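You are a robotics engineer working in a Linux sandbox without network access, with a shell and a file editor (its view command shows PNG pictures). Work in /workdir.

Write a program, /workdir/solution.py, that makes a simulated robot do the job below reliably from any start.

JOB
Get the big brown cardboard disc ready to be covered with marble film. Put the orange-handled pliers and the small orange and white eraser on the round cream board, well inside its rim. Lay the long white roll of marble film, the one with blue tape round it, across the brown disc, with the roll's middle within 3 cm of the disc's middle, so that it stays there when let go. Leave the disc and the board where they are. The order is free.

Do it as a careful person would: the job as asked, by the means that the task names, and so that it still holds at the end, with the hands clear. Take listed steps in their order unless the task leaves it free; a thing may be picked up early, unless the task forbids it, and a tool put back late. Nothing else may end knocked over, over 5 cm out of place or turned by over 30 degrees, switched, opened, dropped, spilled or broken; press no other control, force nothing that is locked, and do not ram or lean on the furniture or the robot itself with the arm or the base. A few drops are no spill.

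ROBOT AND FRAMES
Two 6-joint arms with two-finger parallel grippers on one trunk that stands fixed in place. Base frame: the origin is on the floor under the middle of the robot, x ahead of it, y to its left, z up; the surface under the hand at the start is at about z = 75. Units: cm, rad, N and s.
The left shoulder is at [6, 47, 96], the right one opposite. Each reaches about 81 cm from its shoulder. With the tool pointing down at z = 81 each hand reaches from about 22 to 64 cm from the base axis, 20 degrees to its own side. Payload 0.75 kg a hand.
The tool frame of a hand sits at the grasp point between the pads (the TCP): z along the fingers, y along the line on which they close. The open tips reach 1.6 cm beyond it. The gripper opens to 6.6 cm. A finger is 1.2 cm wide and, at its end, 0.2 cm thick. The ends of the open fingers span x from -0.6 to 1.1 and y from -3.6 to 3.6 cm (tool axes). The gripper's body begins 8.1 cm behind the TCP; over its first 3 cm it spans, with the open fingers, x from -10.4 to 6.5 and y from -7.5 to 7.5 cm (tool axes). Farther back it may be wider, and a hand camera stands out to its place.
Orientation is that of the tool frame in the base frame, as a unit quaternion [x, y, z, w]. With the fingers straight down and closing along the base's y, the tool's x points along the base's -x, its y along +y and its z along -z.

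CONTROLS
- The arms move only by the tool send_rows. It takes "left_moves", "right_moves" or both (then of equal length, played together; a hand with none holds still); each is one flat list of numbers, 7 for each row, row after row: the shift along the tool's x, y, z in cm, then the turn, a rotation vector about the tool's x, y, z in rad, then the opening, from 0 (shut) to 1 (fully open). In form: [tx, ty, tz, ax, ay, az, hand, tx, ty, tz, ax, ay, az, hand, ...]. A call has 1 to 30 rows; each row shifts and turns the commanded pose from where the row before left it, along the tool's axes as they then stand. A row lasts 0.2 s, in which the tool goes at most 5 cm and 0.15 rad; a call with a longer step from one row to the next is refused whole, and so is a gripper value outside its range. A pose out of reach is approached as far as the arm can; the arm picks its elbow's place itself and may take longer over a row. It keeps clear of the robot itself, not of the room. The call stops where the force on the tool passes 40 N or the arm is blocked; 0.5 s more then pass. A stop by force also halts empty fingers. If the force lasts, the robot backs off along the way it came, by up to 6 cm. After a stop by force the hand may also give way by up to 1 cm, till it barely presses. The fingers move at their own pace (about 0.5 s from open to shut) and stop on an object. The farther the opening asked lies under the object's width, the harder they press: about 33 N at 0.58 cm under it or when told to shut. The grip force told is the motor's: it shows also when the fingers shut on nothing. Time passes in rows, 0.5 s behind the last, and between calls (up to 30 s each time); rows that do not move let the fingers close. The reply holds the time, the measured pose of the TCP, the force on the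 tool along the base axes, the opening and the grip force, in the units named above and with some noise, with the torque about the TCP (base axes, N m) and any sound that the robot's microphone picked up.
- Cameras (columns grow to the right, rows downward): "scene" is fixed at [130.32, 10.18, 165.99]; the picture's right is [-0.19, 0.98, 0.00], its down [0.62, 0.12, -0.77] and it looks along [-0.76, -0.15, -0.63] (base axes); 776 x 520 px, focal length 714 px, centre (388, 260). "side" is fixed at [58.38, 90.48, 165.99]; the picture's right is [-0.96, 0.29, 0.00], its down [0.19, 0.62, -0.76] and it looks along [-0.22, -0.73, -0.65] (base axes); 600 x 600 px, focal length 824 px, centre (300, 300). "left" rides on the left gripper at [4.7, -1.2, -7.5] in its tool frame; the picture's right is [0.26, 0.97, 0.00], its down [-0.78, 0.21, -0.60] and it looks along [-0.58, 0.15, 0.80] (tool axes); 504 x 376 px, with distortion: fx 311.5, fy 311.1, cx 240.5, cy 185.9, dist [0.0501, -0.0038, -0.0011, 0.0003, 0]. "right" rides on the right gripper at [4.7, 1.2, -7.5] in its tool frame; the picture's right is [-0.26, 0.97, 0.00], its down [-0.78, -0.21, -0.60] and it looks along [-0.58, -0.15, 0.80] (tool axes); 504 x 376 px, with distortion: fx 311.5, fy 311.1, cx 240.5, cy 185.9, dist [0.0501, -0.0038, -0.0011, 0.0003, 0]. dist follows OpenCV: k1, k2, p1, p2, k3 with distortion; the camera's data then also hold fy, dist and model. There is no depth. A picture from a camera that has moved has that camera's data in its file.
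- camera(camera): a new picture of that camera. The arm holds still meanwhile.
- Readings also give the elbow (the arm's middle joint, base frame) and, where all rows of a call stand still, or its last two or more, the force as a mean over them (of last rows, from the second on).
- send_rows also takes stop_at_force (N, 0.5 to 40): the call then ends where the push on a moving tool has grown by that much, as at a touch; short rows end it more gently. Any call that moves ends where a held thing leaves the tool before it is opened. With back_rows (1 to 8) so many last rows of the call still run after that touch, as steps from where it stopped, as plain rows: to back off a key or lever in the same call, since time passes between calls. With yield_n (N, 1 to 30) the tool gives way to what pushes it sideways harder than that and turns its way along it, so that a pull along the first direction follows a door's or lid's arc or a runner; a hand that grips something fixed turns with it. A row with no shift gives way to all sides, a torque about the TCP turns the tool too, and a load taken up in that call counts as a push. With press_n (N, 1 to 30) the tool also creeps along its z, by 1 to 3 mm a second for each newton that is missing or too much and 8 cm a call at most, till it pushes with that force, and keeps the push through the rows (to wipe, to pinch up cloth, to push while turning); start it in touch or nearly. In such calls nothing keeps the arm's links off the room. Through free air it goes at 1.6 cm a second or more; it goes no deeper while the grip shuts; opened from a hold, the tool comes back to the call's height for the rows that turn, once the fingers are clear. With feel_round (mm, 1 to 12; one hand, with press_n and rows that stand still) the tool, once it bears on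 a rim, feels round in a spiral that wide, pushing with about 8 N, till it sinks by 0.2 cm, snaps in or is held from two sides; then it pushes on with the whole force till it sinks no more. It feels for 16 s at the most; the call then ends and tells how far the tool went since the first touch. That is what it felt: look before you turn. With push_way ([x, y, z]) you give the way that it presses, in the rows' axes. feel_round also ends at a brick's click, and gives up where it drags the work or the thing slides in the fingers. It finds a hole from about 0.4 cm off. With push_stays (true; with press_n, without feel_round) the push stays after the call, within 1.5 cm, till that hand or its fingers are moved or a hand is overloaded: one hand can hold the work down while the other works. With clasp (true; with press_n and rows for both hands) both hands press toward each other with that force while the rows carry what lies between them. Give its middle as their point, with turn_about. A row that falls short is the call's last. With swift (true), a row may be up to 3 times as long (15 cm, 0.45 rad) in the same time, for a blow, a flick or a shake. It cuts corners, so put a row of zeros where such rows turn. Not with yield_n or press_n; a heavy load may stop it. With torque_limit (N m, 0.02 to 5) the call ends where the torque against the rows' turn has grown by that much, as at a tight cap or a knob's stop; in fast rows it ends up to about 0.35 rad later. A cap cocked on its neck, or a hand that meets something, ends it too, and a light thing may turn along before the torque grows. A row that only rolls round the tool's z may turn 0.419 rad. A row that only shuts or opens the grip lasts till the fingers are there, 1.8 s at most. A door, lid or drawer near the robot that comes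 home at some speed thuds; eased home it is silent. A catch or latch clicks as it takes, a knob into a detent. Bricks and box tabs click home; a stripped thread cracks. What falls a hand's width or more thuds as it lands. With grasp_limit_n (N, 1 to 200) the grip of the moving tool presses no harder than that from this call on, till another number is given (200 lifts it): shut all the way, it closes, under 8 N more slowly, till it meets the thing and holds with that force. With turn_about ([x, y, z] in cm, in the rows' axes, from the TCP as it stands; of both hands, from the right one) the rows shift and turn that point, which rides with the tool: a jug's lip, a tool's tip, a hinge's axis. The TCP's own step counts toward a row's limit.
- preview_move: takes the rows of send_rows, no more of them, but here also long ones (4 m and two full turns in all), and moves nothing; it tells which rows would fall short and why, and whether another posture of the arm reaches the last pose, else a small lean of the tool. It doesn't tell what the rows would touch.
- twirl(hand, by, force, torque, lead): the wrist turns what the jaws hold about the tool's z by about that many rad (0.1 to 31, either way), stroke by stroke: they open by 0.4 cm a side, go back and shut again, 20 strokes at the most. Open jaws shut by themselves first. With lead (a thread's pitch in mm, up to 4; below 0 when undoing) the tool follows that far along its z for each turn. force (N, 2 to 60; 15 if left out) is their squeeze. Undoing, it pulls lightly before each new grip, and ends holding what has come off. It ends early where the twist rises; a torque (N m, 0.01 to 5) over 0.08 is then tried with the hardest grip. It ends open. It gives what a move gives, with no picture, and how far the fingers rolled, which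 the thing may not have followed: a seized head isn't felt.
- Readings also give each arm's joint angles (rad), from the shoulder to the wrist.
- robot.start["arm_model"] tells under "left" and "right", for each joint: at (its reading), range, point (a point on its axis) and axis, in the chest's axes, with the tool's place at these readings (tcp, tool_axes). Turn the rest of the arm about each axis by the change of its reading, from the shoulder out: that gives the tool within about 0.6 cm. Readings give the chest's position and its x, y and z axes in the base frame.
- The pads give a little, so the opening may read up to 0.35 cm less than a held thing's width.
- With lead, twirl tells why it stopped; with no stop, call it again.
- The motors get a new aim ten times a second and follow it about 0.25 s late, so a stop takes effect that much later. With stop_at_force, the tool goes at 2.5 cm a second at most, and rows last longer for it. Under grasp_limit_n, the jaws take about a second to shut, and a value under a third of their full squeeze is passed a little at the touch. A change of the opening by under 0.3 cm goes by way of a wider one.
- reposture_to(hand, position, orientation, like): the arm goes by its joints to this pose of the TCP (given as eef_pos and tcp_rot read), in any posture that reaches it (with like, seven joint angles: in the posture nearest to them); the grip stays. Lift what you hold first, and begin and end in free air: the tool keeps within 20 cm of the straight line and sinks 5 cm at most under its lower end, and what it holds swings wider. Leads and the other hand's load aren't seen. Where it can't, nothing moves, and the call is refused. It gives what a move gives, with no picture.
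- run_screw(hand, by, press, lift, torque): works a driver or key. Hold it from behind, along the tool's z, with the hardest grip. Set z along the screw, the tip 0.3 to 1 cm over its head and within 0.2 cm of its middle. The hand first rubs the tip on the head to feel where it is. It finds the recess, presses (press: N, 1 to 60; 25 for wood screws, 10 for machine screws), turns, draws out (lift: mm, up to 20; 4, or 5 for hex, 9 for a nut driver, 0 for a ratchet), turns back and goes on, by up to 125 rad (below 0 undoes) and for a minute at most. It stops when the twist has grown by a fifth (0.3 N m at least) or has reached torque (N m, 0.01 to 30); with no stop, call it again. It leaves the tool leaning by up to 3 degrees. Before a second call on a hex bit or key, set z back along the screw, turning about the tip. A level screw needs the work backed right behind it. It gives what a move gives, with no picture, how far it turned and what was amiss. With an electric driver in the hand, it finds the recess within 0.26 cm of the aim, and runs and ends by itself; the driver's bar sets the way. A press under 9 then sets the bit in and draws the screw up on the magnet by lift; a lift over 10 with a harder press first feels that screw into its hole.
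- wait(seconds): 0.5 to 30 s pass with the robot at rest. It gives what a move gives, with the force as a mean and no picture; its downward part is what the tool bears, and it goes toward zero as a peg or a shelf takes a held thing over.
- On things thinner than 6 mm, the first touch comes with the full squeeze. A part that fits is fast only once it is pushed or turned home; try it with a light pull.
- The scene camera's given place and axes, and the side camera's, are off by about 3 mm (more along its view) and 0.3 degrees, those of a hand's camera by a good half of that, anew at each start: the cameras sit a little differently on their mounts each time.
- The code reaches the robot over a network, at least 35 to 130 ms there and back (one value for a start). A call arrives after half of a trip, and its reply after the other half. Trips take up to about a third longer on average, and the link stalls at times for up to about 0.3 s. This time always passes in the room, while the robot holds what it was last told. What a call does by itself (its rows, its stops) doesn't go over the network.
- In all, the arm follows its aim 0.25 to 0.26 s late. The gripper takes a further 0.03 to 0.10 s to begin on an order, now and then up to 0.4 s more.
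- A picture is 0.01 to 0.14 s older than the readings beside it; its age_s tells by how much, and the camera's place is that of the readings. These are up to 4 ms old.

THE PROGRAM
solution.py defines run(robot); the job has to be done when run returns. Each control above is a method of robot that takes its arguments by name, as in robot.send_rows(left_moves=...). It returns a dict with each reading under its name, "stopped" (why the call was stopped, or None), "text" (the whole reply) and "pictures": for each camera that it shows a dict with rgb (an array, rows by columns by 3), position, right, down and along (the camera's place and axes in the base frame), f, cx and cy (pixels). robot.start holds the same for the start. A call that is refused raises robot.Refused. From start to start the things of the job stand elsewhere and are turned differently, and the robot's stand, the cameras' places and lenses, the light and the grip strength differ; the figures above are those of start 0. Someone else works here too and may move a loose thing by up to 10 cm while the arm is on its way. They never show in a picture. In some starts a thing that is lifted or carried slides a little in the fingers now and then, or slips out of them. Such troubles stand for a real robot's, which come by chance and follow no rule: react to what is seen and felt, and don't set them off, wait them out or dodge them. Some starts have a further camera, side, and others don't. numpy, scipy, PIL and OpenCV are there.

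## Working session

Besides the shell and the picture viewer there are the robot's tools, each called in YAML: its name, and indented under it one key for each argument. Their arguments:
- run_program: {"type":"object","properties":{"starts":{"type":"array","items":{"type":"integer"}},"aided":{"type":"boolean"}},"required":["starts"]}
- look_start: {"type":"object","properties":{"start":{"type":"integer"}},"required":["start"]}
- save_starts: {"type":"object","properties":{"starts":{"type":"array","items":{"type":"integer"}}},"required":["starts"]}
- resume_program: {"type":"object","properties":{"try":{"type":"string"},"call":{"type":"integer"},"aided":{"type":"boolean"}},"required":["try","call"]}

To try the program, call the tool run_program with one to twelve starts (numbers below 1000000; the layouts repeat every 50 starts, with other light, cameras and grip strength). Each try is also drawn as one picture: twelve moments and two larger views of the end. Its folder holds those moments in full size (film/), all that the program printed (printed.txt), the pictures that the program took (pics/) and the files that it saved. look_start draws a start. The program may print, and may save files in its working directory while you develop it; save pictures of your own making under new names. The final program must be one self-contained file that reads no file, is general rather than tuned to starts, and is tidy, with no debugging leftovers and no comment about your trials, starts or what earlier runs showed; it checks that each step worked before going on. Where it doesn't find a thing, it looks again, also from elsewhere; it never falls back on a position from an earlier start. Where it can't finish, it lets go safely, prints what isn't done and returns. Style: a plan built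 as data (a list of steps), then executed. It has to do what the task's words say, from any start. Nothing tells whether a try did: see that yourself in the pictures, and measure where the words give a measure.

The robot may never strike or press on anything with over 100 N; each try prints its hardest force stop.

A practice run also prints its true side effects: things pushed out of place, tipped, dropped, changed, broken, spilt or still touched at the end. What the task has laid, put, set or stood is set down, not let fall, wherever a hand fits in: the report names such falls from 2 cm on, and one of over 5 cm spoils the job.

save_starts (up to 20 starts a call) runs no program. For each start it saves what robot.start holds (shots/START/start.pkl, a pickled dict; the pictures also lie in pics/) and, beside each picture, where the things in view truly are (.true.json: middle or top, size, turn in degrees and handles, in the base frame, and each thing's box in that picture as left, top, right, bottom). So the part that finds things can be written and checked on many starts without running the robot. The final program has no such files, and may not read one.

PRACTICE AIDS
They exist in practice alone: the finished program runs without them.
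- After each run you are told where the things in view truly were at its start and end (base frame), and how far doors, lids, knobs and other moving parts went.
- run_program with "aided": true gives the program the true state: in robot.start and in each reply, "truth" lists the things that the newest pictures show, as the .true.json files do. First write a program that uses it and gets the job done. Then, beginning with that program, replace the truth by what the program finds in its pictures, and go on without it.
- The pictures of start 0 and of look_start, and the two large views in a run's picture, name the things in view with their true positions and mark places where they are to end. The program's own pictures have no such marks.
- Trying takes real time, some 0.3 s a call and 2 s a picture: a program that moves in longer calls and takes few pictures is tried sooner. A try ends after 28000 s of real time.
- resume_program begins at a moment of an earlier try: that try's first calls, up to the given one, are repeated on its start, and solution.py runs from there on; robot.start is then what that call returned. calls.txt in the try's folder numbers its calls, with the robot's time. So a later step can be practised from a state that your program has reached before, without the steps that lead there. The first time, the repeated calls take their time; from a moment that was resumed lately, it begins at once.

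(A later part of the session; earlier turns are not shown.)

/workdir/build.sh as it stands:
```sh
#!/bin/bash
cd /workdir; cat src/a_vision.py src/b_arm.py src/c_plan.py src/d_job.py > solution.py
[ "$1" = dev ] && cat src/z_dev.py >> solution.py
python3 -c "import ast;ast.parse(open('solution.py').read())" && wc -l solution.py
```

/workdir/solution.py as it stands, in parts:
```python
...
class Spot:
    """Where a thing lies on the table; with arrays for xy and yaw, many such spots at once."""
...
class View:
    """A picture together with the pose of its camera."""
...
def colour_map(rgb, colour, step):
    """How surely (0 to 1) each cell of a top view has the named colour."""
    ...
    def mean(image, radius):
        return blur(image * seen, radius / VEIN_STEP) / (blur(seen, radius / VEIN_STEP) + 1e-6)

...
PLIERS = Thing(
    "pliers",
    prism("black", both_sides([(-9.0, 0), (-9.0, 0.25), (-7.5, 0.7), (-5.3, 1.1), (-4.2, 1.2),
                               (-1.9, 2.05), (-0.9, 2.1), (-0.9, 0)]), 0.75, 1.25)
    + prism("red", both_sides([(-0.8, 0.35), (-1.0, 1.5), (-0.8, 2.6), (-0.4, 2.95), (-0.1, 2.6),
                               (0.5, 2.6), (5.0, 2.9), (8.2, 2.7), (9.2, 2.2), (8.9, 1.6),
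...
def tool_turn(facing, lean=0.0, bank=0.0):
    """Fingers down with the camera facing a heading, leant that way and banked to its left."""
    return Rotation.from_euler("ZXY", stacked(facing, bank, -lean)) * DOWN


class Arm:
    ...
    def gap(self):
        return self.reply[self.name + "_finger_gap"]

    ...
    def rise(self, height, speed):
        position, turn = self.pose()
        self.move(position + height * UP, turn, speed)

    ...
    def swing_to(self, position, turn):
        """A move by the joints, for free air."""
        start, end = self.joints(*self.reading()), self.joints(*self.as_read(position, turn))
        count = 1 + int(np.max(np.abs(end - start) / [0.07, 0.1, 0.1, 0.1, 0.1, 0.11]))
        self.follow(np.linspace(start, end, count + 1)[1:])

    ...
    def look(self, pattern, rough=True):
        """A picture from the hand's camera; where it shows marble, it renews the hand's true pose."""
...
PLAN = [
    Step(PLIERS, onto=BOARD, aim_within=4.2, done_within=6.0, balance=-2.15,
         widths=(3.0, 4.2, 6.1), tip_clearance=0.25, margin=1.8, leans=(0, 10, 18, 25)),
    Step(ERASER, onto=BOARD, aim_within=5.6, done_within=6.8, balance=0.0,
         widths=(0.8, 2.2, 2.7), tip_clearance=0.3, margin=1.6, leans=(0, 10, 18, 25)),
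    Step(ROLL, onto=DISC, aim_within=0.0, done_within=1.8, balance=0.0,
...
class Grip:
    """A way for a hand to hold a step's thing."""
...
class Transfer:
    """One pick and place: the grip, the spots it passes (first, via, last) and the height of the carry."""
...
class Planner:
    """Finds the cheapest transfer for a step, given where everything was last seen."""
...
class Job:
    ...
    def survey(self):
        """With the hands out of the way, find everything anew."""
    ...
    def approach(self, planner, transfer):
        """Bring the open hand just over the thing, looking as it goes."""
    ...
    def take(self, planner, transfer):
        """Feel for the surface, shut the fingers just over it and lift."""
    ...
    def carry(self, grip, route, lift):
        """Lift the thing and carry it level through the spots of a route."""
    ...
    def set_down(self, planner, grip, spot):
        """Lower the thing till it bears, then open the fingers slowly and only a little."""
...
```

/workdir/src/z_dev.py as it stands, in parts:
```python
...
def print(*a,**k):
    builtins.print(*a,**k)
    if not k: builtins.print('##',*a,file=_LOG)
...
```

```bash
cd /workdir && sed -n '90,135p' runs/007_start0/log.txt | cut -c1-190; ls runs/007_start0/pics | head -40 | tr '\n' ' '
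```

```text
    T r t118.3 [ 35.25 -17.08  77.9 ] err [ 0.1  -0.1   0.05] [ 0.1 -0.3 -0.4] F [4.2 0.8 6.1] gap 6.58
    T r t119.1 [ 35.25 -17.08  77.7 ] err [ 0.07 -0.09 -0.08] [ 0.1 -0.3 -0.4] F [3.3 0.9 6.8] gap 6.58
    T r t119.8 [ 35.25 -17.08  77.5 ] err [ 0.02 -0.08 -0.08] [-0.1 -0.2 -0.4] F [ 0.5 -0.8  5.9] gap 6.58
    T r t120.6 [ 35.25 -17.08  77.3 ] err [ 0.05 -0.08  0.02] [ 0.  -0.3 -0.2] F [ 0.4 -2.6  9.4] gap 6.58
    T r t121.4 [ 35.25 -17.08  77.1 ] err [ 0.05 -0.07  0.2 ] [ 0.2 -0.2 -0.4] F [-6.7 -6.1 12. ] gap 6.58
    T r t122.1 [ 35.25 -17.08  76.9 ] err [ 0.07 -0.05  0.38] [ 0.2 -0.3 -0.4] F [-5.1 -6.1 14.4] gap 6.58
  touch 0.28
    m r t122.9 [ 35.32 -17.13  77.54] err [-0.06  0.   -0.18] [ 0.1  0.5 -0.5] F [ 8.8  6.6 -9.3] gap 6.58
  gap 0 -> 4.26 32.7 F [10.6  6.9 -2.1]
  gap 0 -> 4.26 33.1 F [ 9.5  6.6 -1.2]
    m r t127.8 [ 35.07 -17.21  80.15] err [-0.1  -0.2  -0.22] [-0.3  0.1 -0.1] F [ -0.7  -0.1 -12. ] gap 4.19
    m r t128.5 [ 35.25 -17.08  80.15] err [-0.08  0.1   0.11] [ 0.2 -0.1  0.3] F [-11.1  -8.2   3. ] gap 4.19
  carried err [ 0.02 -0.05 -0.33] [-13.8 -32.1   2. ] 4.17
    m r t137.8 [27.83 14.85 78.95] err [-0.07  0.03 -0.04] [0.1 0.1 0.2] F [0.8 3.7 4.8] gap 4.17
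    m r t138.6 [27.83 14.85 78.45] err [-0.06  0.03 -0.  ] [ 0.3 -0.1  0. ] F [1.  2.1 4.7] gap 4.17
    T r t139.4 [27.83 14.85 78.25] err [-0.05 -0.13 -0.44] [-0.3 -0.1 -0.4] F [-10.7 -26.5   3.6] gap 4.17
    T r t140.1 [27.83 14.85 78.05] err [-0.05 -0.12 -0.25] [-0.3 -0.1 -0.4] F [ 0.6 -1.   4.6] gap 4.17
    T r t140.9 [27.83 14.85 77.85] err [-0.05 -0.12 -0.15] [-0.2 -0.1 -0.4] F [-1.6 -6.1  3.7] gap 4.17
    T r t141.7 [27.83 14.85 77.65] err [-0.07 -0.13 -0.2 ] [-0.3 -0.1 -0.4] F [ -5.1 -10.4   4.3] gap 4.17
    T r t142.4 [27.83 14.85 77.45] err [-0.07 -0.17 -0.22] [-0.5 -0.  -0.3] F [-4.  -7.8  4.9] gap 4.17
    T r t143.2 [27.83 14.85 77.25] err [-0.07 -0.16 -0.14] [-0.5 -0.1 -0.3] F [-2.9 -6.4  5.1] gap 4.17
    T r t143.9 [27.83 14.85 77.05] err [-0.05 -0.13  0.04] [-0.3 -0.1 -0.2] F [ -6.3 -14.4   7. ] gap 4.17
    T r t144.7 [27.83 14.85 76.85] err [-0.03 -0.08  0.26] [-0.2 -0.2 -0.2] F [-11.1 -26.3   9.6] gap 4.17
    T r t145.5 [27.83 14.85 76.65] err [-0.02 -0.03  0.43] [ 0.  -0.3 -0.2] F [ -6.1 -12.7   8.3] gap 4.17
    T r t146.2 [27.83 14.85 76.45] err [-0.    0.04  0.6 ] [ 0.2 -0.4 -0.2] F [ -7.8 -18.8   9.6] gap 4.17
    T r t147.0 [27.83 14.85 76.25] err [0.03 0.11 0.79] [ 0.3 -0.6 -0.3] F [ -9.4 -19.5  10.9] gap 4.17
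  touch -0.11
    m r t147.8 [27.85 14.96 77.16] err [-0.05 -0.09 -0.1 ] [-0.4 -0.1 -0.4] F [12.9 31.1 -6.9] gap 4.17
  gap 5.57 -> 5.58 0.0 F [ 1.6  5.3 -4.2]
    m r t152.8 [27.57 14.85 80.15] err [-0.07  0.12 -0.19] [-0.1  0.3  0.2] F [ 5.  10.6 -8.6] gap 5.58
    m r t154.8 [27.5  11.88 88.49] err [ 0.04 -0.02  0.08] [ 0.4 -0.2  0.5] F [12.  26.9 -2.8] gap 5.58
survey pliers (28.6, 17.4) at 91 deg m0.96 | eraser (39.2, -10.6) at 86 deg m0.96 | film ro (59.1, -11.2) at 90 deg m0.85 | brown d (34.7, -15.1) at -0 deg m0.87 | cream b (27.8, 42.2) at 1 
plan left along -2.15 flip 180 lean 0 bank 0 lift 1.9 cost 2.9 (28.6, 17.4) at 91 deg (29.2, 29.8) at 90 deg (29.9, 42.2) at 90 deg
## pliers onto the cream board: left hand, from (28.6, 17.4) at 91 deg to (29.9, 42.2) at 90 deg
  gap 6.6 -> 6.59 0.0 F [-0.7  0.   0.2]
    m l t166.6 [28.61 14.96 86.6 ] err [ 0.06  0.08 -0.09] [0.1 0.1 0.2] F [ 2.3 -1.6  6.6] gap 6.59
  look [-0.76  5.01  5.6 ] [-1.09  0.24  0.37]
    m l t168.1 [28.61 14.96 86.6 ] err [-0.1   0.01 -0.01] [0.  0.1 0.1] F [ 1.2 -1.5  6.1] gap 6.59
  look [-0.4   4.96  5.92] [-1.06  0.37  0.28]
  recheck pliers (28.1, 17.5) at 89 deg [-0.46  0.09] -2.2 m0.99
    m l t170.2 [28.05 15.05 81.1 ] err [0.08 0.1  0.04] [-0.1  0.  -0.2] F [ 1.7 -2.4  5.5] gap 6.59
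  look [-0.26  4.64  6.4 ] [-0.89  0.62  0.2 ]
  recheck pliers (28.2, 17.5) at 88 deg [0.05 0.05] -0.6 m0.99
  gap 6.6 -> 6.59 0.2 F [ 1.6 -1.4  5.3]
    m l t172.5 [28.08 15.11 79.  ] err [-0.14  0.08 -0.13] [ 0.4  0.2 -0. ] F [-0.8  2.5  5.4] gap 6.59
    m l t173.4 [28.08 15.11 77.9 ] err [-0.05 -0.16 -0.  ] [-0.2  0.1 -0.3] F [-0.4  0.7  5.9] gap 6.59
000_left.json 000_left.png 000_right.json 000_right.png 000_scene.json 000_scene.png 000_side.json 000_side.png 004_scene.json 004_scene.png 009_right.json 009_right.png 011_right.json 011_right.png 016_scene.json 016_scene.png 021_right.json 021_right.png 023_right.json 023_right.png 028_scene.json 028_scene.png 033_right.json 033_right.png 035_right.json 035_right.png 038_right.json 038_right.png 052_scene.json 052_scene.png 057_right.json 057_right.png 059_right.json 059_right.png 062_right.json 062_right.png 075_scene.json 075_scene.png 080_right.json 080_right.png 
```

```bash
cd /workdir && grep -n "^##\|^plan" runs/007_start0/log.txt | cut -c1-150 | sed -n '14,45p'
```

```text
76:## pliers onto the cream board: right hand, from (35.2, -15.0) at 91 deg to (27.8, 17.2) at 90 deg
122:plan left along -2.15 flip 180 lean 0 bank 0 lift 1.9 cost 2.9 (28.6, 17.4) at 91 deg (29.2, 29.8) at 90 deg (29.9, 42.2) at 90 deg
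123:## pliers onto the cream board: left hand, from (28.6, 17.4) at 91 deg to (29.9, 42.2) at 90 deg
167:plan right along 0.0 flip 0 lean 0 bank 0 lift 1.9 cost 9.0 (39.3, -10.7) at 89 deg (33.6, -4.3) at 89 deg (28.0, 2.0) at 89 deg
168:## eraser onto the cream board: right hand, from (39.3, -10.7) at 89 deg to (28.0, 2.0) at 89 deg
213:plan right along 0.0 flip 0 lean 29 bank -9 lift 1.9 cost 7.6 (59.1, -11.2) at 90 deg (45.1, -4.4) at 89 deg (34.2, -15.3) at 88 deg
214:## film roll onto the brown disc: right hand, from (59.1, -11.2) at 90 deg to (34.2, -15.3) at 88 deg
245:## Looking again, because the right arm was stopped: stopped in row 6 (right hand): the force on the tool passed its limit at 40 N (the readings a
249:plan right along 0.0 flip 0 lean 29 bank -9 lift 1.9 cost 5.1 (58.3, -11.4) at 89 deg (44.8, -4.5) at 89 deg (34.2, -15.4) at 88 deg
250:## film roll onto the brown disc: right hand, from (58.3, -11.4) at 89 deg to (34.2, -15.4) at 88 deg
278:## Looking again, because the right arm was stopped: stopped in row 5 (right hand): the held thing left the tool; the commanded pose is now the me
282:plan left along 0.0 flip 0 lean 0 bank 0 lift 1.9 cost 5.3 (28.3, 3.8) at 269 deg (25.8, 21.3) at 284 deg (23.3, 38.9) at 300 deg
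283:## eraser onto the cream board: left hand, from (28.3, 3.8) at 269 deg to (23.3, 38.9) at 300 deg
293:## Looking again, because the eraser is no longer where it was seen.
297:## Looking again, because no hand reaches the eraser.
299:plan right along 0.0 flip 0 lean 29 bank -9 lift 1.9 cost 5.0 (59.5, -11.2) at 90 deg (45.3, -4.4) at 89 deg (34.2, -15.4) at 88 deg
300:## film roll onto the brown disc: right hand, from (59.5, -11.2) at 90 deg to (34.2, -15.4) at 88 deg
326:## Looking again, because the right arm was stopped: stopped in row 4 (right hand): the force on the tool passed its limit at 40 N (the readings a
330:plan right along 0.0 flip 0 lean 29 bank -9 lift 1.9 cost 4.3 (57.7, -10.9) at 90 deg (44.3, -4.3) at 89 deg (34.2, -15.4) at 88 deg
331:## film roll onto the brown disc: right hand, from (57.7, -10.9) at 90 deg to (34.2, -15.4) at 88 deg
364:## Looking again, because the right arm was stopped: stopped in row 3 (right hand): the force on the tool passed its limit at 40 N (the readings a
368:## Looking again, because no hand reaches the eraser.
370:## Looking again, because no hand reaches the eraser.
372:plan right along 0.0 flip 0 lean 29 bank -9 lift 1.9 cost 3.9 (58.1, -10.8) at 90 deg (45.4, -9.2) at 89 deg (34.2, -15.4) at 88 deg
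373:## film roll onto the brown disc: right hand, from (58.1, -10.8) at 90 deg to (34.2, -15.4) at 88 deg
419:## Looking again, because the right arm was stopped: stopped in row 4 (right hand): the force on the tool passed its limit at 40 N (the readings a
423:plan right along 0.0 flip 0 lean 29 bank -9 lift 1.9 cost 3.5 (57.3, -10.6) at 89 deg (44.0, -4.2) at 89 deg (34.2, -15.3) at 88 deg
424:## film roll onto the brown disc: right hand, from (57.3, -10.6) at 89 deg to (34.2, -15.3) at 88 deg
465:## Looking again, because no hand reaches the eraser.
467:## Looking again, because no hand reaches the eraser.
469:## Looking again, because no hand reaches the eraser.
471:## Looking again, because no hand reaches the eraser.
```

```bash
cd /workdir && sed -n '213,245p;282,295p' runs/007_start0/log.txt | cut -c1-170; cat runs/007_start0/calls.txt | sed -n '95,110p' | cut -c1-200; ls runs/007_start0/film; python3 - <<'E'
import cv2,numpy as np
r='/workdir/runs/007_start0/'
a=cv2.imread(r+'pics/009_right.png'); b=cv2.imread(r+'pics/035_right.png')
import glob
f=sorted(glob.glob(r+'film/*.png')); print(f)
c=cv2.imread(f[3]); print(c.shape)
c=cv2.resize(c[200:400,250:758],None,fx=2,fy=2)[:,:1008]
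cv2.imwrite('/workdir/pics/t.png',np.vstack([np.hstack([a,b]),c]))
E
```

```text
plan right along 0.0 flip 0 lean 29 bank -9 lift 1.9 cost 7.6 (59.1, -11.2) at 90 deg (45.1, -4.4) at 89 deg (34.2, -15.3) at 88 deg
## film roll onto the brown disc: right hand, from (59.1, -11.2) at 90 deg to (34.2, -15.3) at 88 deg
  gap 6.6 -> 6.59 0.0 F [ 3.  10.1  0.9]
    m r t273.5 [ 57.7  -15.83  85.87] err [ 0.17 -0.05 -0.  ] [0.2 0.1 0. ] F [-21.6  -8.8   1.7] gap 6.59
  look [-1.97  2.91 -3.87] [-1.26 -0.49 -0.38]
    m r t275.0 [ 57.7  -15.83  85.87] err [-0.31 -0.21 -1.04] [-0.4  1.  -0. ] F [25.5  9.4 -5.2] gap 6.59
    m r t275.9 [ 57.7  -15.83  85.87] err [0.18 0.09 0.24] [ 0.2 -0.2  0.1] F [ 5.   0.7 -7.7] gap 6.59
    m r t276.6 [ 57.7  -15.83  85.87] err [-0.02  0.01  0.03] [ 0.1 -0.  -0.4] F [25.4  9.4 -4.4] gap 6.59
  look [-1.44  2.75 -3.84] [-1.37 -0.41 -0.42]
  recheck film roll (59.0, -11.2) at 90 deg [-0.06 -0.  ] 0.2 m0.77
    m r t279.5 [ 59.   -10.98  81.73] err [-0.   -0.03  0.08] [-0.1 -0.3  0.3] F [-26.3 -13.2   1.2] gap 6.59
  look [-1.53  2.51 -3.99] [-1.29 -0.47 -0.44]
  recheck film roll (58.9, -11.2) at 90 deg [-0.08 -0.01] -0.1 m0.76
  gap 6.6 -> 6.59 0.1 F [-24.8 -12.3   3. ]
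    m r t282.4 [ 58.92 -11.    79.63] err [-0.06  0.08 -0.16] [-0.2  0.  -0.1] F [-4.8 -3.3  4.2] gap 6.59
    m r t283.4 [ 58.92 -11.    78.53] err [-0.18 -0.08 -0.19] [ 0.1  0.7 -0. ] F [-19.9  -9.6   5.8] gap 6.59
    T r t284.2 [ 58.92 -11.    78.33] err [ 0.1  -0.03 -0.03] [ 0.3  0.1 -0.3] F [-12.   -6.3   4. ] gap 6.59
    T r t285.0 [ 58.92 -11.    78.13] err [ 0.16 -0.02  0.14] [ 0.3 -0.1 -0.3] F [-10.   -4.7   5.9] gap 6.59
    T r t285.7 [ 58.92 -11.    77.93] err [ 0.23 -0.01  0.24] [ 0.2 -0.3 -0.3] F [-4.1 -1.3  5.3] gap 6.59
    T r t286.5 [ 58.92 -11.    77.73] err [ 0.13 -0.05  0.1 ] [ 0.3 -0.1 -0.3] F [-13.6  -6.3   5.2] gap 6.59
    T r t287.2 [ 58.92 -11.    77.53] err [ 0.22 -0.    0.26] [ 0.3 -0.3 -0.2] F [-8.4 -2.5  5.3] gap 6.59
    T r t288.0 [ 58.92 -11.    77.33] err [ 0.19 -0.    0.26] [ 0.2 -0.3 -0.3] F [-3.3  0.   4.5] gap 6.59
    T r t288.8 [ 58.92 -11.    77.13] err [ 0.17 -0.05  0.23] [ 0.2 -0.1 -0.2] F [-14.   -7.7   7.2] gap 6.59
    T r t289.6 [ 58.92 -11.    76.93] err [ 0.22 -0.02  0.44] [ 0.3 -0.4 -0.3] F [-15.9  -8.2   8.3] gap 6.59
    T r t290.4 [ 58.92 -11.    76.73] err [ 0.22 -0.01  0.63] [ 0.3 -0.4 -0.2] F [-25.6 -13.6  11. ] gap 6.59
    T r t291.2 [ 58.92 -11.    76.53] err [0.24 0.02 0.84] [ 0.3 -0.4 -0.2] F [-26.6 -14.8  12.1] gap 6.59
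  touch 0.14
    m r t291.9 [ 59.16 -10.98  77.87] err [ 0.11 -0.03 -0.11] [-0.1 -0.2 -0.1] F [28.8 14.  -8.7] gap 6.59
  gap 0 -> 4.16 33.5 F [-1.4 -0.3 -2.1]
  gap 0 -> 4.16 33.3 F [18.9  9.2 -1.9]
    m r t296.4 [ 59.28 -11.17  79.63] err [-0.1  -0.12 -0.67] [-0.2  0.3  0.1] F [ 16.5   8.1 -11.9] gap 4.16
  gap 5.56 -> 6.09 0.1 F [-18.7  -8.5   2.8]
## Looking again, because the right arm was stopped: stopped in row 6 (right hand): the force on the tool passed its limit at 40 N (the readings are from after the stop);
plan left along 0.0 flip 0 lean 0 bank 0 lift 1.9 cost 5.3 (28.3, 3.8) at 269 deg (25.8, 21.3) at 284 deg (23.3, 38.9) at 300 deg
## eraser onto the cream board: left hand, from (28.3, 3.8) at 269 deg to (23.3, 38.9) at 300 deg
  gap 6.6 -> 6.57 0.1 F [ 0.8  2.6 -1.1]
    m l t358.5 [28.25  3.55 86.6 ] err [ 0.32 -0.19  0.06] [-0.1  0.2 -0.3] F [ 0.6 -3.8  5.3] gap 6.57
  look [-0.72  5.29  4.8 ] [-1.01  0.63  0.26]
    m l t359.6 [28.25  3.55 86.6 ] err [ 0.02  0.05 -0.24] [0.  0.3 0.3] F [ 2.  -4.6  3.9] gap 6.57
  look [-0.67  5.24  4.93] [-1.02  0.68  0.23]
  recheck eraser (27.9, 3.9) at 268 deg [-0.32  0.07] -0.6 m0.96
    m l t361.6 [27.93  3.62 81.1 ] err [ 0.1  -0.08  0.28] [-0.3 -0.2  0.3] F [ 1.6 -2.5  7.1] gap 6.57
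  NO FIX
  look [-0.67  5.24  4.93] [-1.02  0.68  0.23]
## Looking again, because the eraser is no longer where it was seen.
    m l t363.6 [28.03  3.54 84.38] err [-0.06 -0.22 -0.45] [ 0.1  0.1 -0.4] F [ 0.1  0.2 -9.5] gap 6.57
    m l t365.6 [28.01  3.58 93.38] err [-0.04 -0.    0.07] [ 0.1  0.2 -0.2] F [ 0.3 -1.2 -8. ] gap 6.57
95 143.2 s send_rows
96 143.9 s send_rows
97 144.7 s send_rows
98 145.5 s send_rows
99 146.2 s send_rows
100 147.0 s send_rows
101 147.8 s send_rows
102 151.0 s send_rows
103 152.8 s send_rows
104 154.8 s send_rows
105 157.7 s send_rows
106 157.8 s camera
107 163.0 s send_rows
108 165.2 s send_rows
109 166.6 s send_rows
110 166.6 s camera
00_0s.png
01_45s.png
02_114s.png
03_176s.png
04_264s.png
05_371s.png
06_409s.png
07_461s.png
08_518s.png
09_574s.png
10_591s.png
11_594s.png
['/workdir/runs/007_start0/film/00_0s.png', '/workdir/runs/007_start0/film/01_45s.png', '/workdir/runs/007_start0/film/02_114s.png', '/workdir/runs/007_start0/film/03_176s.png', '/workdir/runs/007_start0/film/04_264s.png', '/workdir/runs/007_start0/film/05_371s.png', '/workdir/runs/007_start0/film/06_409s.png', '/workdir/runs/007_start0/film/07_461s.png', '/workdir/runs/007_start0/film/08_518s.png', '/workdir/runs/007_start0/film/09_574s.png', '/workdir/runs/007_start0/film/10_591s.png', '/workdir/runs/007_start0/film/11_594s.png']
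(400, 640, 3)Traceback (most recent call last):
  File "<stdin>", line 8, in <module>
    return _nx.concatenate(arrs, 0, dtype=dtype, casting=casting)
           ~~~~~~~~~~~~~~~^^^^^^^^^^^^^^^^^^^^^^^^^^^^^^^^^^^^^^^
ValueError: all the input array dimensions except for the concatenation axis must match exactly, but along dimension 1, the array at index 0 has size 1008 and the array at index 1 has size 780
```

View /workdir/pics/t.png

```text
The path /workdir/pics/t.png does not exist. Please provide a valid path.
```

```bash
cd /workdir && ls runs/007_start0/pics | grep png | tr '\n' ' '; python3 - <<'E'
import cv2,numpy as np,glob
r='/workdir/runs/007_start0/'
L=sorted(glob.glob(r+'pics/*_left.png'))
ims=[cv2.imread(r+'pics/009_right.png'),cv2.imread(r+'pics/035_right.png'),cv2.imread(r+'pics/083_right.png') if 0 else cv2.imread(sorted(glob.glob(r+'pics/*_right.png'))[13])]+[cv2.imread(f) for f in L[-3:]]
cv2.imwrite('/workdir/pics/t.png',np.vstack([np.hstack(ims[:3]),np.hstack(ims[3:])]))
E
```

```text
000_left.png 000_right.png 000_scene.png 000_side.png 004_scene.png 009_right.png 011_right.png 016_scene.png 021_right.png 023_right.png 028_scene.png 033_right.png 035_right.png 038_right.png 052_scene.png 057_right.png 059_right.png 062_right.png 075_scene.png 080_right.png 082_right.png 084_right.png 126_scene.png 131_left.png 133_left.png 135_left.png 173_scene.png 177_right.png 179_right.png 182_right.png 220_scene.png 224_right.png 228_right.png 229_scene.png 231_right.png 232_scene.png 258_scene.png 262_right.png 266_right.png 267_scene.png 269_right.png 270_scene.png 291_scene.png 295_left.png 297_left.png 299_left.png 303_scene.png 304_scene.png 308_right.png 310_right.png 311_scene.png 313_right.png 314_scene.png 335_scene.png 339_right.png 342_right.png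 343_scene.png 345_right.png 346_scene.png 374_scene.png 375_scene.png 376_scene.png 380_right.png 384_right.png 385_scene.png 387_right.png 388_scene.png 427_scene.png 431_right.png 433_right.png 434_scene.png 436_right.png 437_scene.png 469_scene.png 470_scene.png 471_scene.png 472_scene.png 473_scene.png 474_scene.png 475_scene.png 476_scene.png 
```

View /workdir/pics/t.png

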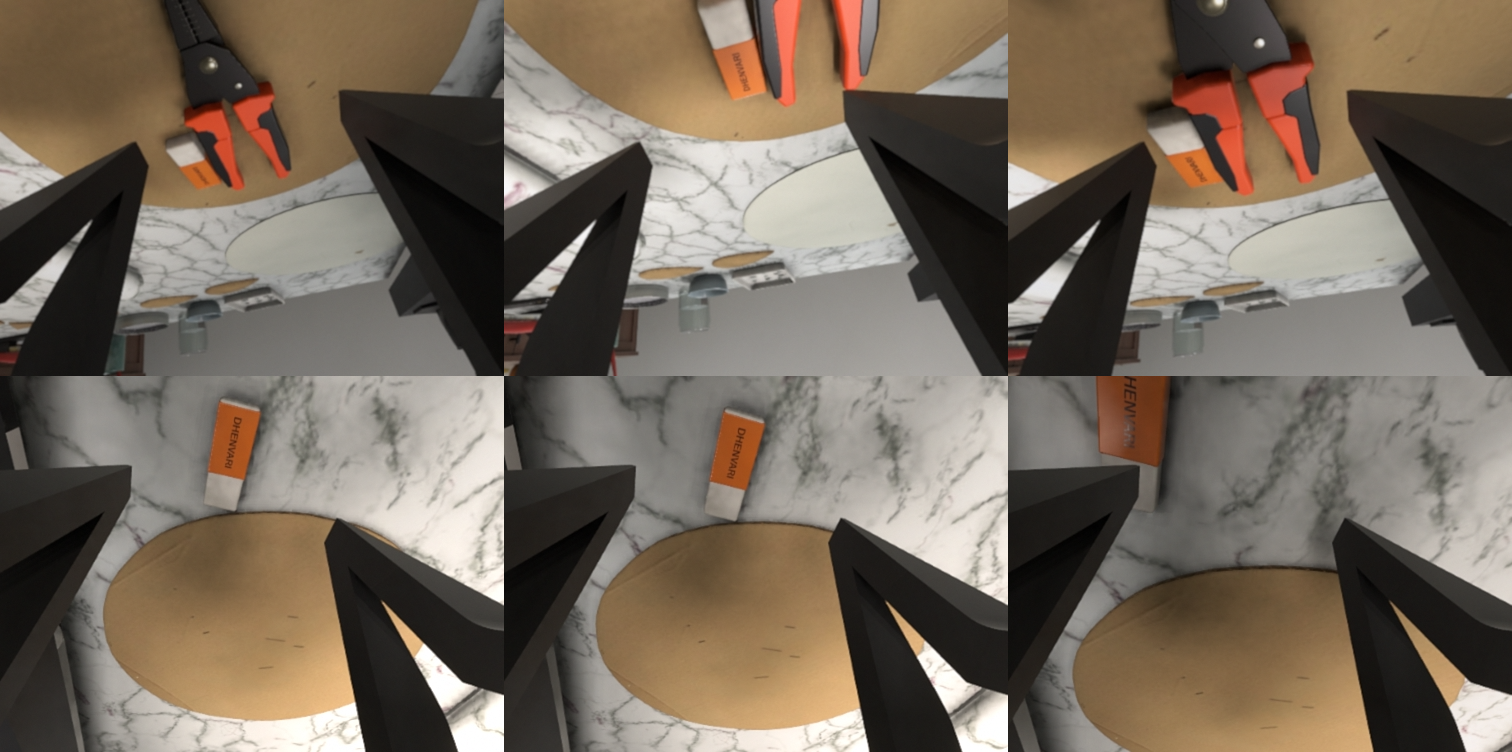

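```bash
cd /workdir && cat > src/x_exp3.py <<'E'

def run(robot):
    job=Job(robot); job.survey(); arm=job.arms[1]
    import dataclasses
    arm.swing_to(np.array([33,-25,100.]),tool_turn(0.8)); arm.look(job.pattern)
    def shot(tag):
        rgb=robot.camera(camera='right')['pictures']['right']['rgb']
        m=colour_map(View({'rgb':rgb,'position':[0,0,0],'right':[1,0,0],'down':[0,1,0],'along':[0,0,1]}).rgb,'red',1)>0.5
        r,c=np.nonzero(m); print('  ',tag,'n',len(r),'mean %.1f %.1f'%(r.mean(),c.mean()),'far %.0f'%np.percentile(r,99.5),'gap',arm.gap())
        return rgb
    ims=[]
    for k,(along,lean) in enumerate([(-2.15,0),(-2.15,25),(-1.7,25),(-2.6,0),(0.7,0),(2.5,0),(-0.4,0)]):
        job.survey(); pl=Planner(job.arms,job.places,job.hazard)
        step=dataclasses.replace(PLAN[0],balance=along,widths=(2,4.2,6.3))
        g=Grip(arm,step,along,0,np.radians(lean),0); s=job.places[PLIERS]
        end=Spot(s.xy+[-3.5*(k==0),0],s.yaw)
        tr=Transfer(g,[s,end],3.5)
        print(along,lean)
        try:
            job.approach(pl,tr); job.take(pl,tr)
            a=shot('shut'); arm.rise(3.0,0.4); shot('up'); arm.reply=robot.wait(seconds=6); b=shot('later')
            ims.append(np.vstack([a,b])[::2,::2])
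            if k==0: job.carry(g,tr.route,3.5)
            job.set_down(pl,g,tr.route[-1])
        except StepFailed as e: print(e)
    cv2.imwrite('sheet.png',np.hstack(ims)[...,::-1])
    job.survey()
E
./build.sh dev; cat src/x_exp3.py >> solution.py
```

```text
1096 solution.py
```

run_program:
  starts: [24,5]

```text
start 24: the program ran to its end; ended at 205 s after 161 calls; force stops 0; side effects: none; picture: runs/008_start24/film.png
truly, at the start (base frame, cm): eraser middle [35.3, -15.5, 75.9], turned -90.0 degrees; cream board top [34.7, 11.5, 75.2], turned 176.0 degrees; pliers middle [30.1, -20.0, 76.0], turned -90.0 degrees; taped marble film roll middle [51.4, -15.1, 77.1], turned -90.0 degrees; brown cardboard disc top [31.0, -20.0, 75.3], turned -90.0 degrees; pliers handle middle [32.5, -17.9, 76.0], turned to -0.0 degrees (shut 0.0, open 22.0); cardboard disc middle [31.0, -20.0, 75.2], turned -90.0 degrees; glue gun stand middle [49.3, -44.2, 76.6], turned to -0.0 degrees (shut 0.0, open 135.0); cream board disc middle [32.6, 11.7, 75.1], turned 176.0 degrees; glue gun switch middle [52.5, -52.8, 83.9], slid to -0.0 (shut 0.0, open 0.9); glue gun middle [53.1, -50.4, 77.8], turned 124.0 degrees; glue gun trigger middle [53.9, -51.6, 79.4], turned to -0.0 degrees (shut 0.0, open 16.0); plain cardboard petal middle [45.3, 27.5, 75.1], turned -76.0 degrees
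truly, at the end (base frame, cm): eraser middle [35.7, -14.9, 75.9], turned -90.0 degrees; cream board top [34.7, 11.5, 75.2], turned 176.0 degrees; pliers middle [26.6, -19.3, 76.0], turned -89.0 degrees; taped marble film roll middle [51.4, -15.1, 77.1], turned -90.0 degrees; brown cardboard disc top [31.3, -19.4, 75.3], turned -90.0 degrees; pliers handle middle [29.0, -17.2, 76.0], turned to 0.0 degrees (shut 0.0, open 22.0); cardboard disc middle [31.3, -19.3, 75.2], turned -90.0 degrees; cream board disc middle [32.6, 11.7, 75.1], turned 176.0 degrees
truly, parts that move: pliers handle turns from 0 (shut) to 22 (open) degrees: -0 at the start, -0 to -0 on the way, 0 at the end; glue gun stand turns from 0 (shut) to 135 (open) degrees: -0 at the start, -0 to -0 on the way, -0 at the end; glue gun switch slides from 0 (shut) to 9 (open) mm: -0 at the start, -0 to -0 on the way, -0 at the end; glue gun trigger turns from 0 (shut) to 16 (open) degrees: -0 at the start, -0 to -0 on the way, -0 at the end
-2.15 0
   shut n 11709 mean 240.0 268.8 far 339 gap 4.18
   up n 11804 mean 239.9 267.8 far 339 gap 4.18
   later n 11558 mean 239.9 268.1 far 338 gap 4.18
-2.15 25
a finger met something beside the pliers
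-1.7 25
a finger met something beside the pliers
-2.6 0
a finger met something beside the pliers
0.7 0
a finger met something beside the pliers
2.5 0
a finger met something beside the pliers
-0.4 0
a finger met something beside the pliers

start 5: the program ran to its end; ended at 377 s after 309 calls; force stops 0; side effects: none; picture: runs/008_start5/film.png
truly, at the start (base frame, cm): eraser middle [40.3, -15.5, 75.9], turned -90.0 degrees; cream board top [34.0, 16.0, 75.2], turned -90.0 degrees; pliers middle [35.1, -20.0, 76.0], turned -90.0 degrees; taped marble film roll middle [57.1, -11.4, 77.1], turned -90.0 degrees; brown cardboard disc top [36.0, -20.0, 75.3], turned -90.0 degrees; pliers handle middle [37.5, -17.9, 76.0], turned to -0.0 degrees (shut 0.0, open 22.0); cream board disc middle [33.9, 13.9, 75.1], turned -90.0 degrees; cardboard disc middle [36.0, -20.0, 75.2], turned -90.0 degrees; plain cardboard petal middle [50.4, 27.5, 75.1], turned -76.0 degrees; glue gun stand middle [54.3, -44.3, 76.6], turned to -0.0 degrees (shut 0.0, open 135.0); mirror piece middle [47.0, 35.9, 75.5], turned -1.0 degrees; mirror piece middle [49.9, 36.2, 75.5], turned 34.0 degrees; glue gun switch middle [57.5, -52.8, 83.9], slid to -0.0 (shut 0.0, open 0.9); mirror piece middle [47.3, 38.0, 75.5], turned -7.0 degrees
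truly, at the end (base frame, cm): eraser middle [40.0, -14.4, 75.9], turned -92.0 degrees; cream board top [34.0, 16.0, 75.2], turned -90.0 degrees; pliers middle [31.6, -10.3, 76.0], turned -89.0 degrees; taped marble film roll middle [57.1, -11.4, 77.1], turned -90.0 degrees; brown cardboard disc top [35.5, -18.6, 75.3], turned -90.0 degrees; cream board disc middle [33.9, 13.9, 75.1], turned -90.0 degrees; cardboard disc middle [35.5, -18.6, 75.2], turned -90.0 degrees; pliers handle middle [34.0, -8.2, 76.0], turned to 0.0 degrees (shut 0.0, open 22.0)
truly, parts that move: pliers handle turns from 0 (shut) to 22 (open) degrees: -0 at the start, -0 to -0 on the way, 0 at the end; glue gun stand turns from 0 (shut) to 135 (open) degrees: -0 at the start, -0 to -0 on the way, -0 at the end; glue gun switch slides from 0 (shut) to 9 (open) mm: -0 at the start, -0 to -0 on the way, -0 at the end; glue gun trigger turns from 0 (shut) to 16 (open) degrees: -0 at the start, -0 to -0 on the way, -0 at the end
-2.15 0
   shut n 7522 mean 287.7 271.3 far 364 gap 2.23
   up n 5201 mean 257.7 263.2 far 316 gap 2.23
   later n 5079 mean 254.4 261.6 far 311 gap 2.23
-2.15 25
the fingers missed the pliers
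-1.7 25
   shut n 7202 mean 197.2 261.9 far 256 gap 4.23
   up n 7189 mean 200.1 258.0 far 371 gap 4.23
   later n 7181 mean 199.8 258.2 far 370 gap 4.23
-2.6 0
   shut n 12686 mean 247.8 268.9 far 348 gap 4.03
the right arm was stopped: stopped in row 8 (right hand): the held thing left the tool; the commanded pose is now the measured one
0.7 0
   shut n 20267 mean 186.2 250.3 far 322 gap 5.92
   up n 19913 mean 186.7 249.7 far 322 gap 5.92
   later n 19993 mean 186.3 249.6 far 322 gap 5.92
2.5 0
   shut n 28596 mean 126.3 233.1 far 296 gap 5.45
   up n 28292 mean 126.9 233.2 far 297 gap 5.45
   later n 28272 mean 126.9 233.1 far 297 gap 5.45
-0.4 0
   shut n 17110 mean 216.2 260.3 far 339 gap 5.95
   up n 16994 mean 215.9 259.0 far 339 gap 5.95
   later n 17020 mean 215.6 259.1 far 339 gap 5.95
```

```bash
cd /workdir && sed -n '48,80p' runs/008_start24/log.txt | cut -c1-170; echo; sed -n '1,32p' runs/008_start5/log.txt | cut -c1-170
```

```text
  touch -0.16
    m r t58.5 [ 27.58 -22.84  77.11] err [-0.08 -0.11 -0.05] [-0.2  0.3 -0.3] F [  5.4   6.5 -12.6] gap 4.18
  gap 5.58 -> 5.58 0.0 F [ 7.9  7.3 -7.1]
    m r t63.7 [ 27.63 -22.89  80.32] err [0.23 0.14 0.24] [ 0.3 -0.5  0.3] F [ -2.1  -1.5 -11.3] gap 5.58
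    m r t65.4 [ 27.62 -22.98  89.32] err [-0.01 -0.03 -0.02] [ 0.4 -0.2  0.2] F [ -0.5  -2.6 -10.1] gap 5.58
survey pliers (27.2, -20.9) at 92 deg m0.94 | eraser (35.3, -16.1) at 89 deg m0.95 | film ro (51.6, -15.7) at 90 deg m0.84 | brown d (31.3, -20.6) at 1 deg m0.86 | cream 
## -2.15 25
  gap 6.6 -> 6.59 0.1 F [ 2.1  1.1 -8.8]
    m r t76.2 [ 27.41 -27.4   86.07] err [ 0.1  -0.09  0.09] [ 0.1 -0.3 -0. ] F [ 3.4 -0.5  6.8] gap 6.59
  look [-3.46 -2.81  7.66] [ 0.23 -0.88  0.65]
    m r t77.5 [ 27.41 -27.4   86.07] err [-0.01  0.06 -0.07] [ 0.2 -0.2  0.1] F [1.7 1.9 6.3] gap 6.59
  look [-3.23 -2.94  8.16] [ 0.57 -1.36  0.59]
  recheck pliers (28.2, -20.3) at 92 deg [1.03 0.52] -0.0 m0.92
    m r t80.0 [ 28.29 -22.65  81.5 ] err [0.26 0.16 0.08] [ 0.  -0.1 -0.1] F [-7.4 -8.6  6.2] gap 6.59
  look [-2.92 -2.83  8.66] [ 0.53 -1.33  0.64]
  recheck pliers (28.3, -20.2) at 92 deg [0.13 0.1 ] -0.0 m0.86
  gap 6.6 -> 6.59 0.1 F [-6.4 -7.4  6. ]
    m r t82.7 [ 28.42 -22.55  79.4 ] err [-0.01  0.07  0.05] [-0.   0.1  0.2] F [ 4.7 -0.1  4.8] gap 6.59
    m r t83.8 [ 28.42 -22.55  78.3 ] err [-0.05  0.07  0.03] [ 0.1  0.  -0. ] F [4.3 2.6 5. ] gap 6.59
    T r t84.7 [ 28.42 -22.55  78.1 ] err [-0.02  0.03  0.05] [ 0.1 -0.1  0.1] F [2.4 2.8 7.4] gap 6.59
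    T r t85.5 [ 28.42 -22.55  77.9 ] err [-0.    0.04  0.22] [ 0.3 -0.3  0. ] F [ 1.3 -0.5 12.1] gap 6.59
    T r t86.3 [ 28.42 -22.55  77.7 ] err [0.02 0.09 0.41] [ 0.4 -0.4 -0. ] F [-1.8 -4.8 19. ] gap 6.6
  touch 1.11
## a finger met something beside the pliers
    m r t88.1 [ 28.44 -22.45  81.11] err [-0.15 -0.02 -0.04] [0.2 0.2 0.1] F [-2.4  0.  -9.2] gap 6.6
    m r t89.8 [ 28.49 -25.46  89.43] err [ 0.17 -0.04  0.08] [ 0.1 -0.2 -0.6] F [ -0.5  -0.3 -10.5] gap 6.6
survey pliers (27.2, -20.8) at 92 deg m0.94 | eraser (35.4, -16.1) at 92 deg m0.94 | film ro (51.6, -15.7) at 90 deg m0.84 | brown d (31.3, -20.5) at -1 deg m0.87 | cream
## -1.7 25
  gap 6.6 -> 6.6 0.1 F [ 0.1  3.7 -6.5]
    m r t101.4 [ 27.47 -26.88  86.07] err [ 0.14 -0.12  0.14] [ 0.4 -0.4 -0.3] F [3.5 1.3 7.3] gap 6.6
  look [-3.26 -3.41  7.72] [ 0.12 -1.17  0.54]
    m r t102.7 [ 27.47 -26.88  86.07] err [0.11 0.2  0.1 ] [-0.1 -0.1 -0.1] F [-11.   -4.4   0.1] gap 6.6
  look [-3.44 -2.84  8.1 ] [ 0.61 -0.83  0.74]

survey pliers (36.5, -20.1) at 90 deg m0.95 | eraser (40.8, -15.4) at 88 deg m0.91 | film ro (57.5, -11.3) at 90 deg m0.87 | brown d (36.5, -19.8) at 1 deg m0.94 | cream 
  look [ 2.06  1.77 -0.14] [ 0.27  0.26 -0.16]
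survey pliers (36.5, -20.1) at 91 deg m0.95 | eraser (40.8, -15.4) at 89 deg m0.90 | film ro (57.5, -11.3) at 90 deg m0.86 | brown d (36.5, -19.8) at 1 deg m0.94 | cream 
## -2.15 0
  gap 6.6 -> 6.6 0.1 F [ 0.9 11.1  0.7]
    m r t22.6 [ 36.54 -22.01  86.9 ] err [ 0.3   0.09 -0.03] [ 0.4  0.1 -0.3] F [2.  0.4 5.8] gap 6.6
  look [ 2.    1.61 -1.04] [ 0.35  0.23 -0.3 ]
    m r t23.9 [ 36.54 -22.01  86.9 ] err [-0.22 -0.03 -0.24] [-0.7  0.5  0.2] F [12.9 10.4 -5.2] gap 6.6
    m r t24.7 [ 36.54 -22.01  86.9 ] err [ 0.01 -0.04  0.1 ] [ 0.2 -0.3  0.3] F [12.  10.8 -2.9] gap 6.6
  look [ 2.05  1.62 -1.07] [ 0.36  0.24 -0.35]
  recheck pliers (36.5, -19.9) at 90 deg [0.02 0.17] -1.1 m0.97
    m r t26.9 [ 36.52 -21.83  81.4 ] err [ 0.1  -0.21  0.24] [-0.1  0.  -0.6] F [2.7 0.  6. ] gap 6.6
  look [ 1.86  1.49 -1.27] [ 0.42  0.23 -0.32]
  recheck pliers (36.6, -19.9) at 90 deg [0.02 0.04] -0.1 m0.96
  gap 6.6 -> 6.6 0.0 F [ 0.2 -0.2  5.9]
    m r t29.6 [ 36.54 -21.79  79.3 ] err [ 0.06  0.13 -0.11] [-0.2  0.2  0.2] F [1.6 0.5 5.7] gap 6.6
    m r t30.8 [ 36.54 -21.79  78.2 ] err [-0.02  0.01 -0.09] [-0.   0.1 -0.1] F [2.1 2.7 6.7] gap 6.6
    T r t31.6 [ 36.54 -21.79  78.  ] err [-0.01 -0.02  0.  ] [-0.   0.1 -0.1] F [2.  2.9 5.9] gap 6.6
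    T r t32.4 [ 36.54 -21.79  77.8 ] err [-0.   -0.05  0.11] [-0.   0.1 -0.1] F [0.6 0.3 6.7] gap 6.6
    T r t33.2 [ 36.54 -21.79  77.6 ] err [ 0.02 -0.05  0.07] [-0.   0.1 -0.1] F [0.6 1.8 6.1] gap 6.6
    T r t34.2 [ 36.54 -21.79  77.4 ] err [-0.06 -0.1   0.06] [-0.   0.1 -0.3] F [2.4 1.  6.1] gap 6.6
    T r t35.0 [ 36.54 -21.79  77.2 ] err [-0.07 -0.12  0.05] [-0.2  0.1 -0.1] F [1.8 1.8 6.2] gap 6.6
    T r t35.8 [ 36.54 -21.79  77.  ] err [-0.06 -0.1   0.  ] [-0.2  0.1 -0.1] F [2.5 1.6 6.2] gap 6.6
    T r t36.6 [ 36.54 -21.79  76.8 ] err [-0.08 -0.12  0.05] [-0.2  0.1 -0.1] F [1.2 1.4 5.9] gap 6.6
    T r t37.4 [ 36.54 -21.79  76.6 ] err [-0.07 -0.12 -0.03] [-0.   0.1 -0.1] F [1.9 0.2 9.1] gap 6.6
    T r t38.2 [ 36.54 -21.79  76.4 ] err [-0.07 -0.12  0.16] [-0.   0.1 -0.1] F [-3.4 -3.2 10. ] gap 6.6
    T r t39.0 [ 36.54 -21.79  76.2 ] err [-0.06 -0.11  0.35] [-0.   0.1 -0.1] F [-5.2 -3.2 14.3] gap 6.6
  touch -0.35
    m r t40.0 [ 36.48 -21.9   76.8 ] err [-0.03 -0.02  0.2 ] [ 0.4 -0.4 -0.5] F [  7.7   7.2 -10.6] gap 6.6
  gap 0 -> 2.23 32.0 F [ 3.   2.4 -2.9]
  gap 0 -> 2.23 32.2 F [ 2.9  2.6 -2. ]
##    shut n 7522 mean 287.7 271.3 far 364 gap 2.23
```

View /workdir/runs/008_start5/sheet.png

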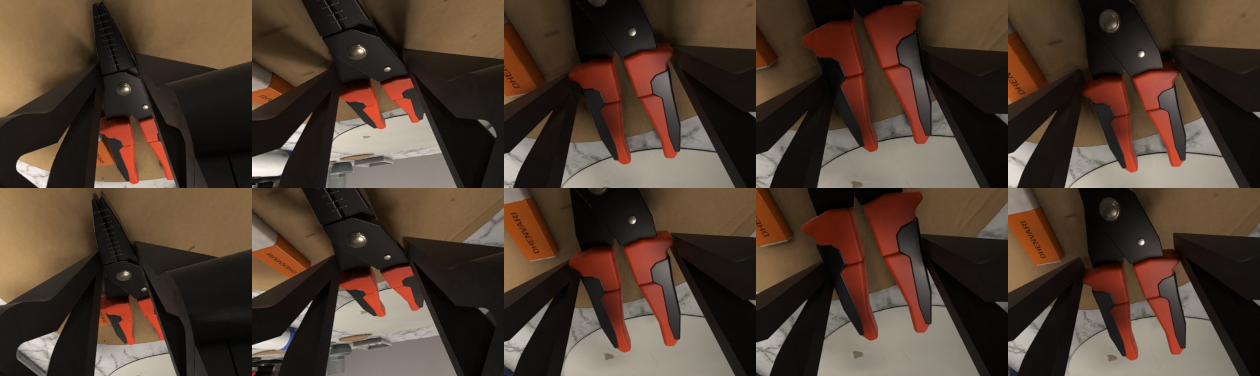

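```bash
cd /workdir && grep -n "look\|touch\|recheck\|##\|NO FIX" runs/008_start24/log.txt | cut -c1-140; ls runs/008_start24/pics | grep png | tr '\n' ' '
```

```text
2:  look [-2.84 -2.09  5.77] [ 0.3  -0.91  0.2 ]
4:## -2.15 0
7:  NO FIX
8:  look [-2.84 -2.09  5.77] [ 0.3  -0.91  0.2 ]
10:  NO FIX
11:  look [-2.84 -2.09  5.77] [ 0.3  -0.91  0.2 ]
12:  recheck pliers (31.2, -21.0) at 89 deg [ 0.24 -0.01] -2.0 m0.97
14:  NO FIX
15:  look [-2.84 -2.09  5.77] [ 0.3  -0.91  0.2 ]
16:  recheck pliers (31.3, -20.9) at 88 deg [0.11 0.08] -1.0 m0.96
26:  touch 0.4
30:##    shut n 11709 mean 240.0 268.8 far 339 gap 4.18
32:##    up n 11804 mean 239.9 267.8 far 339 gap 4.18
33:##    later n 11558 mean 239.9 268.1 far 338 gap 4.18
48:  touch -0.16
54:## -2.15 25
57:  look [-3.46 -2.81  7.66] [ 0.23 -0.88  0.65]
59:  look [-3.23 -2.94  8.16] [ 0.57 -1.36  0.59]
60:  recheck pliers (28.2, -20.3) at 92 deg [1.03 0.52] -0.0 m0.92
62:  look [-2.92 -2.83  8.66] [ 0.53 -1.33  0.64]
63:  recheck pliers (28.3, -20.2) at 92 deg [0.13 0.1 ] -0.0 m0.86
70:  touch 1.11
71:## a finger met something beside the pliers
75:## -1.7 25
78:  look [-3.26 -3.41  7.72] [ 0.12 -1.17  0.54]
80:  look [-3.44 -2.84  8.1 ] [ 0.61 -0.83  0.74]
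81:  recheck pliers (28.2, -19.7) at 92 deg [0.99 1.1 ] -0.0 m0.92
83:  look [-3.11 -2.74  8.64] [ 0.56 -0.84  0.71]
84:  recheck pliers (28.5, -19.7) at 91 deg [ 0.25 -0.01] -1.0 m0.84
91:  touch 1.21
92:## a finger met something beside the pliers
96:## -2.6 0
99:  NO FIX
100:  look [-3.11 -2.74  8.64] [ 0.56 -0.84  0.71]
102:  NO FIX
103:  look [-3.11 -2.74  8.64] [ 0.56 -0.84  0.71]
104:  recheck pliers (27.9, -20.3) at 93 deg [0.6  0.39] 0.6 m0.93
106:  NO FIX
107:  look [-3.11 -2.74  8.64] [ 0.56 -0.84  0.71]
108:  recheck pliers (28.0, -20.2) at 92 deg [0.09 0.11] -0.6 m0.92
115:  touch 0.94
116:## a finger met something beside the pliers
120:## 0.7 0
123:  NO FIX
124:  look [-3.11 -2.74  8.64] [ 0.56 -0.84  0.71]
126:  NO FIX
127:  look [-3.11 -2.74  8.64] [ 0.56 -0.84  0.71]
128:  recheck pliers (27.9, -20.4) at 93 deg [0.6  0.12] 1.0 m0.93
130:  NO FIX
131:  look [-3.11 -2.74  8.64] [ 0.56 -0.84  0.71]
132:  recheck pliers (28.0, -20.2) at 92 deg [0.08 0.14] -1.3 m0.91
139:  touch 0.96
140:## a finger met something beside the pliers
144:## 2.5 0
147:  NO FIX
148:  look [-3.11 -2.74  8.64] [ 0.56 -0.84  0.71]
150:  NO FIX
151:  look [-3.11 -2.74  8.64] [ 0.56 -0.84  0.71]
152:  recheck pliers (28.0, -20.4) at 93 deg [0.6  0.05] 0.3 m0.92
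154:  NO FIX
155:  look [-3.11 -2.74  8.64] [ 0.56 -0.84  0.71]
156:  recheck pliers (28.1, -20.4) at 92 deg [0.08 0.02] -1.0 m0.90
164:  touch 0.95
165:## a finger met something beside the pliers
169:## -0.4 0
172:  NO FIX
173:  look [-3.11 -2.74  8.64] [ 0.56 -0.84  0.71]
175:  NO FIX
176:  look [-3.11 -2.74  8.64] [ 0.56 -0.84  0.71]
177:  recheck pliers (28.0, -20.3) at 93 deg [0.61 0.05] 1.2 m0.93
179:  NO FIX
180:  look [-3.11 -2.74  8.64] [ 0.56 -0.84  0.71]
181:  recheck pliers (28.0, -20.1) at 92 deg [0.01 0.16] -1.2 m0.92
188:  touch 0.96
189:## a finger met something beside the pliers
000_left.png 000_right.png 000_scene.png 000_side.png 004_scene.png 007_right.png 009_scene.png 014_right.png 016_right.png 018_right.png 033_right.png 036_right.png 039_right.png 063_scene.png 068_right.png 070_right.png 073_right.png 085_scene.png 090_right.png 092_right.png 095_right.png 107_scene.png 112_right.png 114_right.png 116_right.png 128_scene.png 132_right.png 135_right.png 137_right.png 148_scene.png 152_right.png 154_right.png 157_right.png 169_scene.png 173_right.png 175_right.png 177_right.png 189_scene.png 
```

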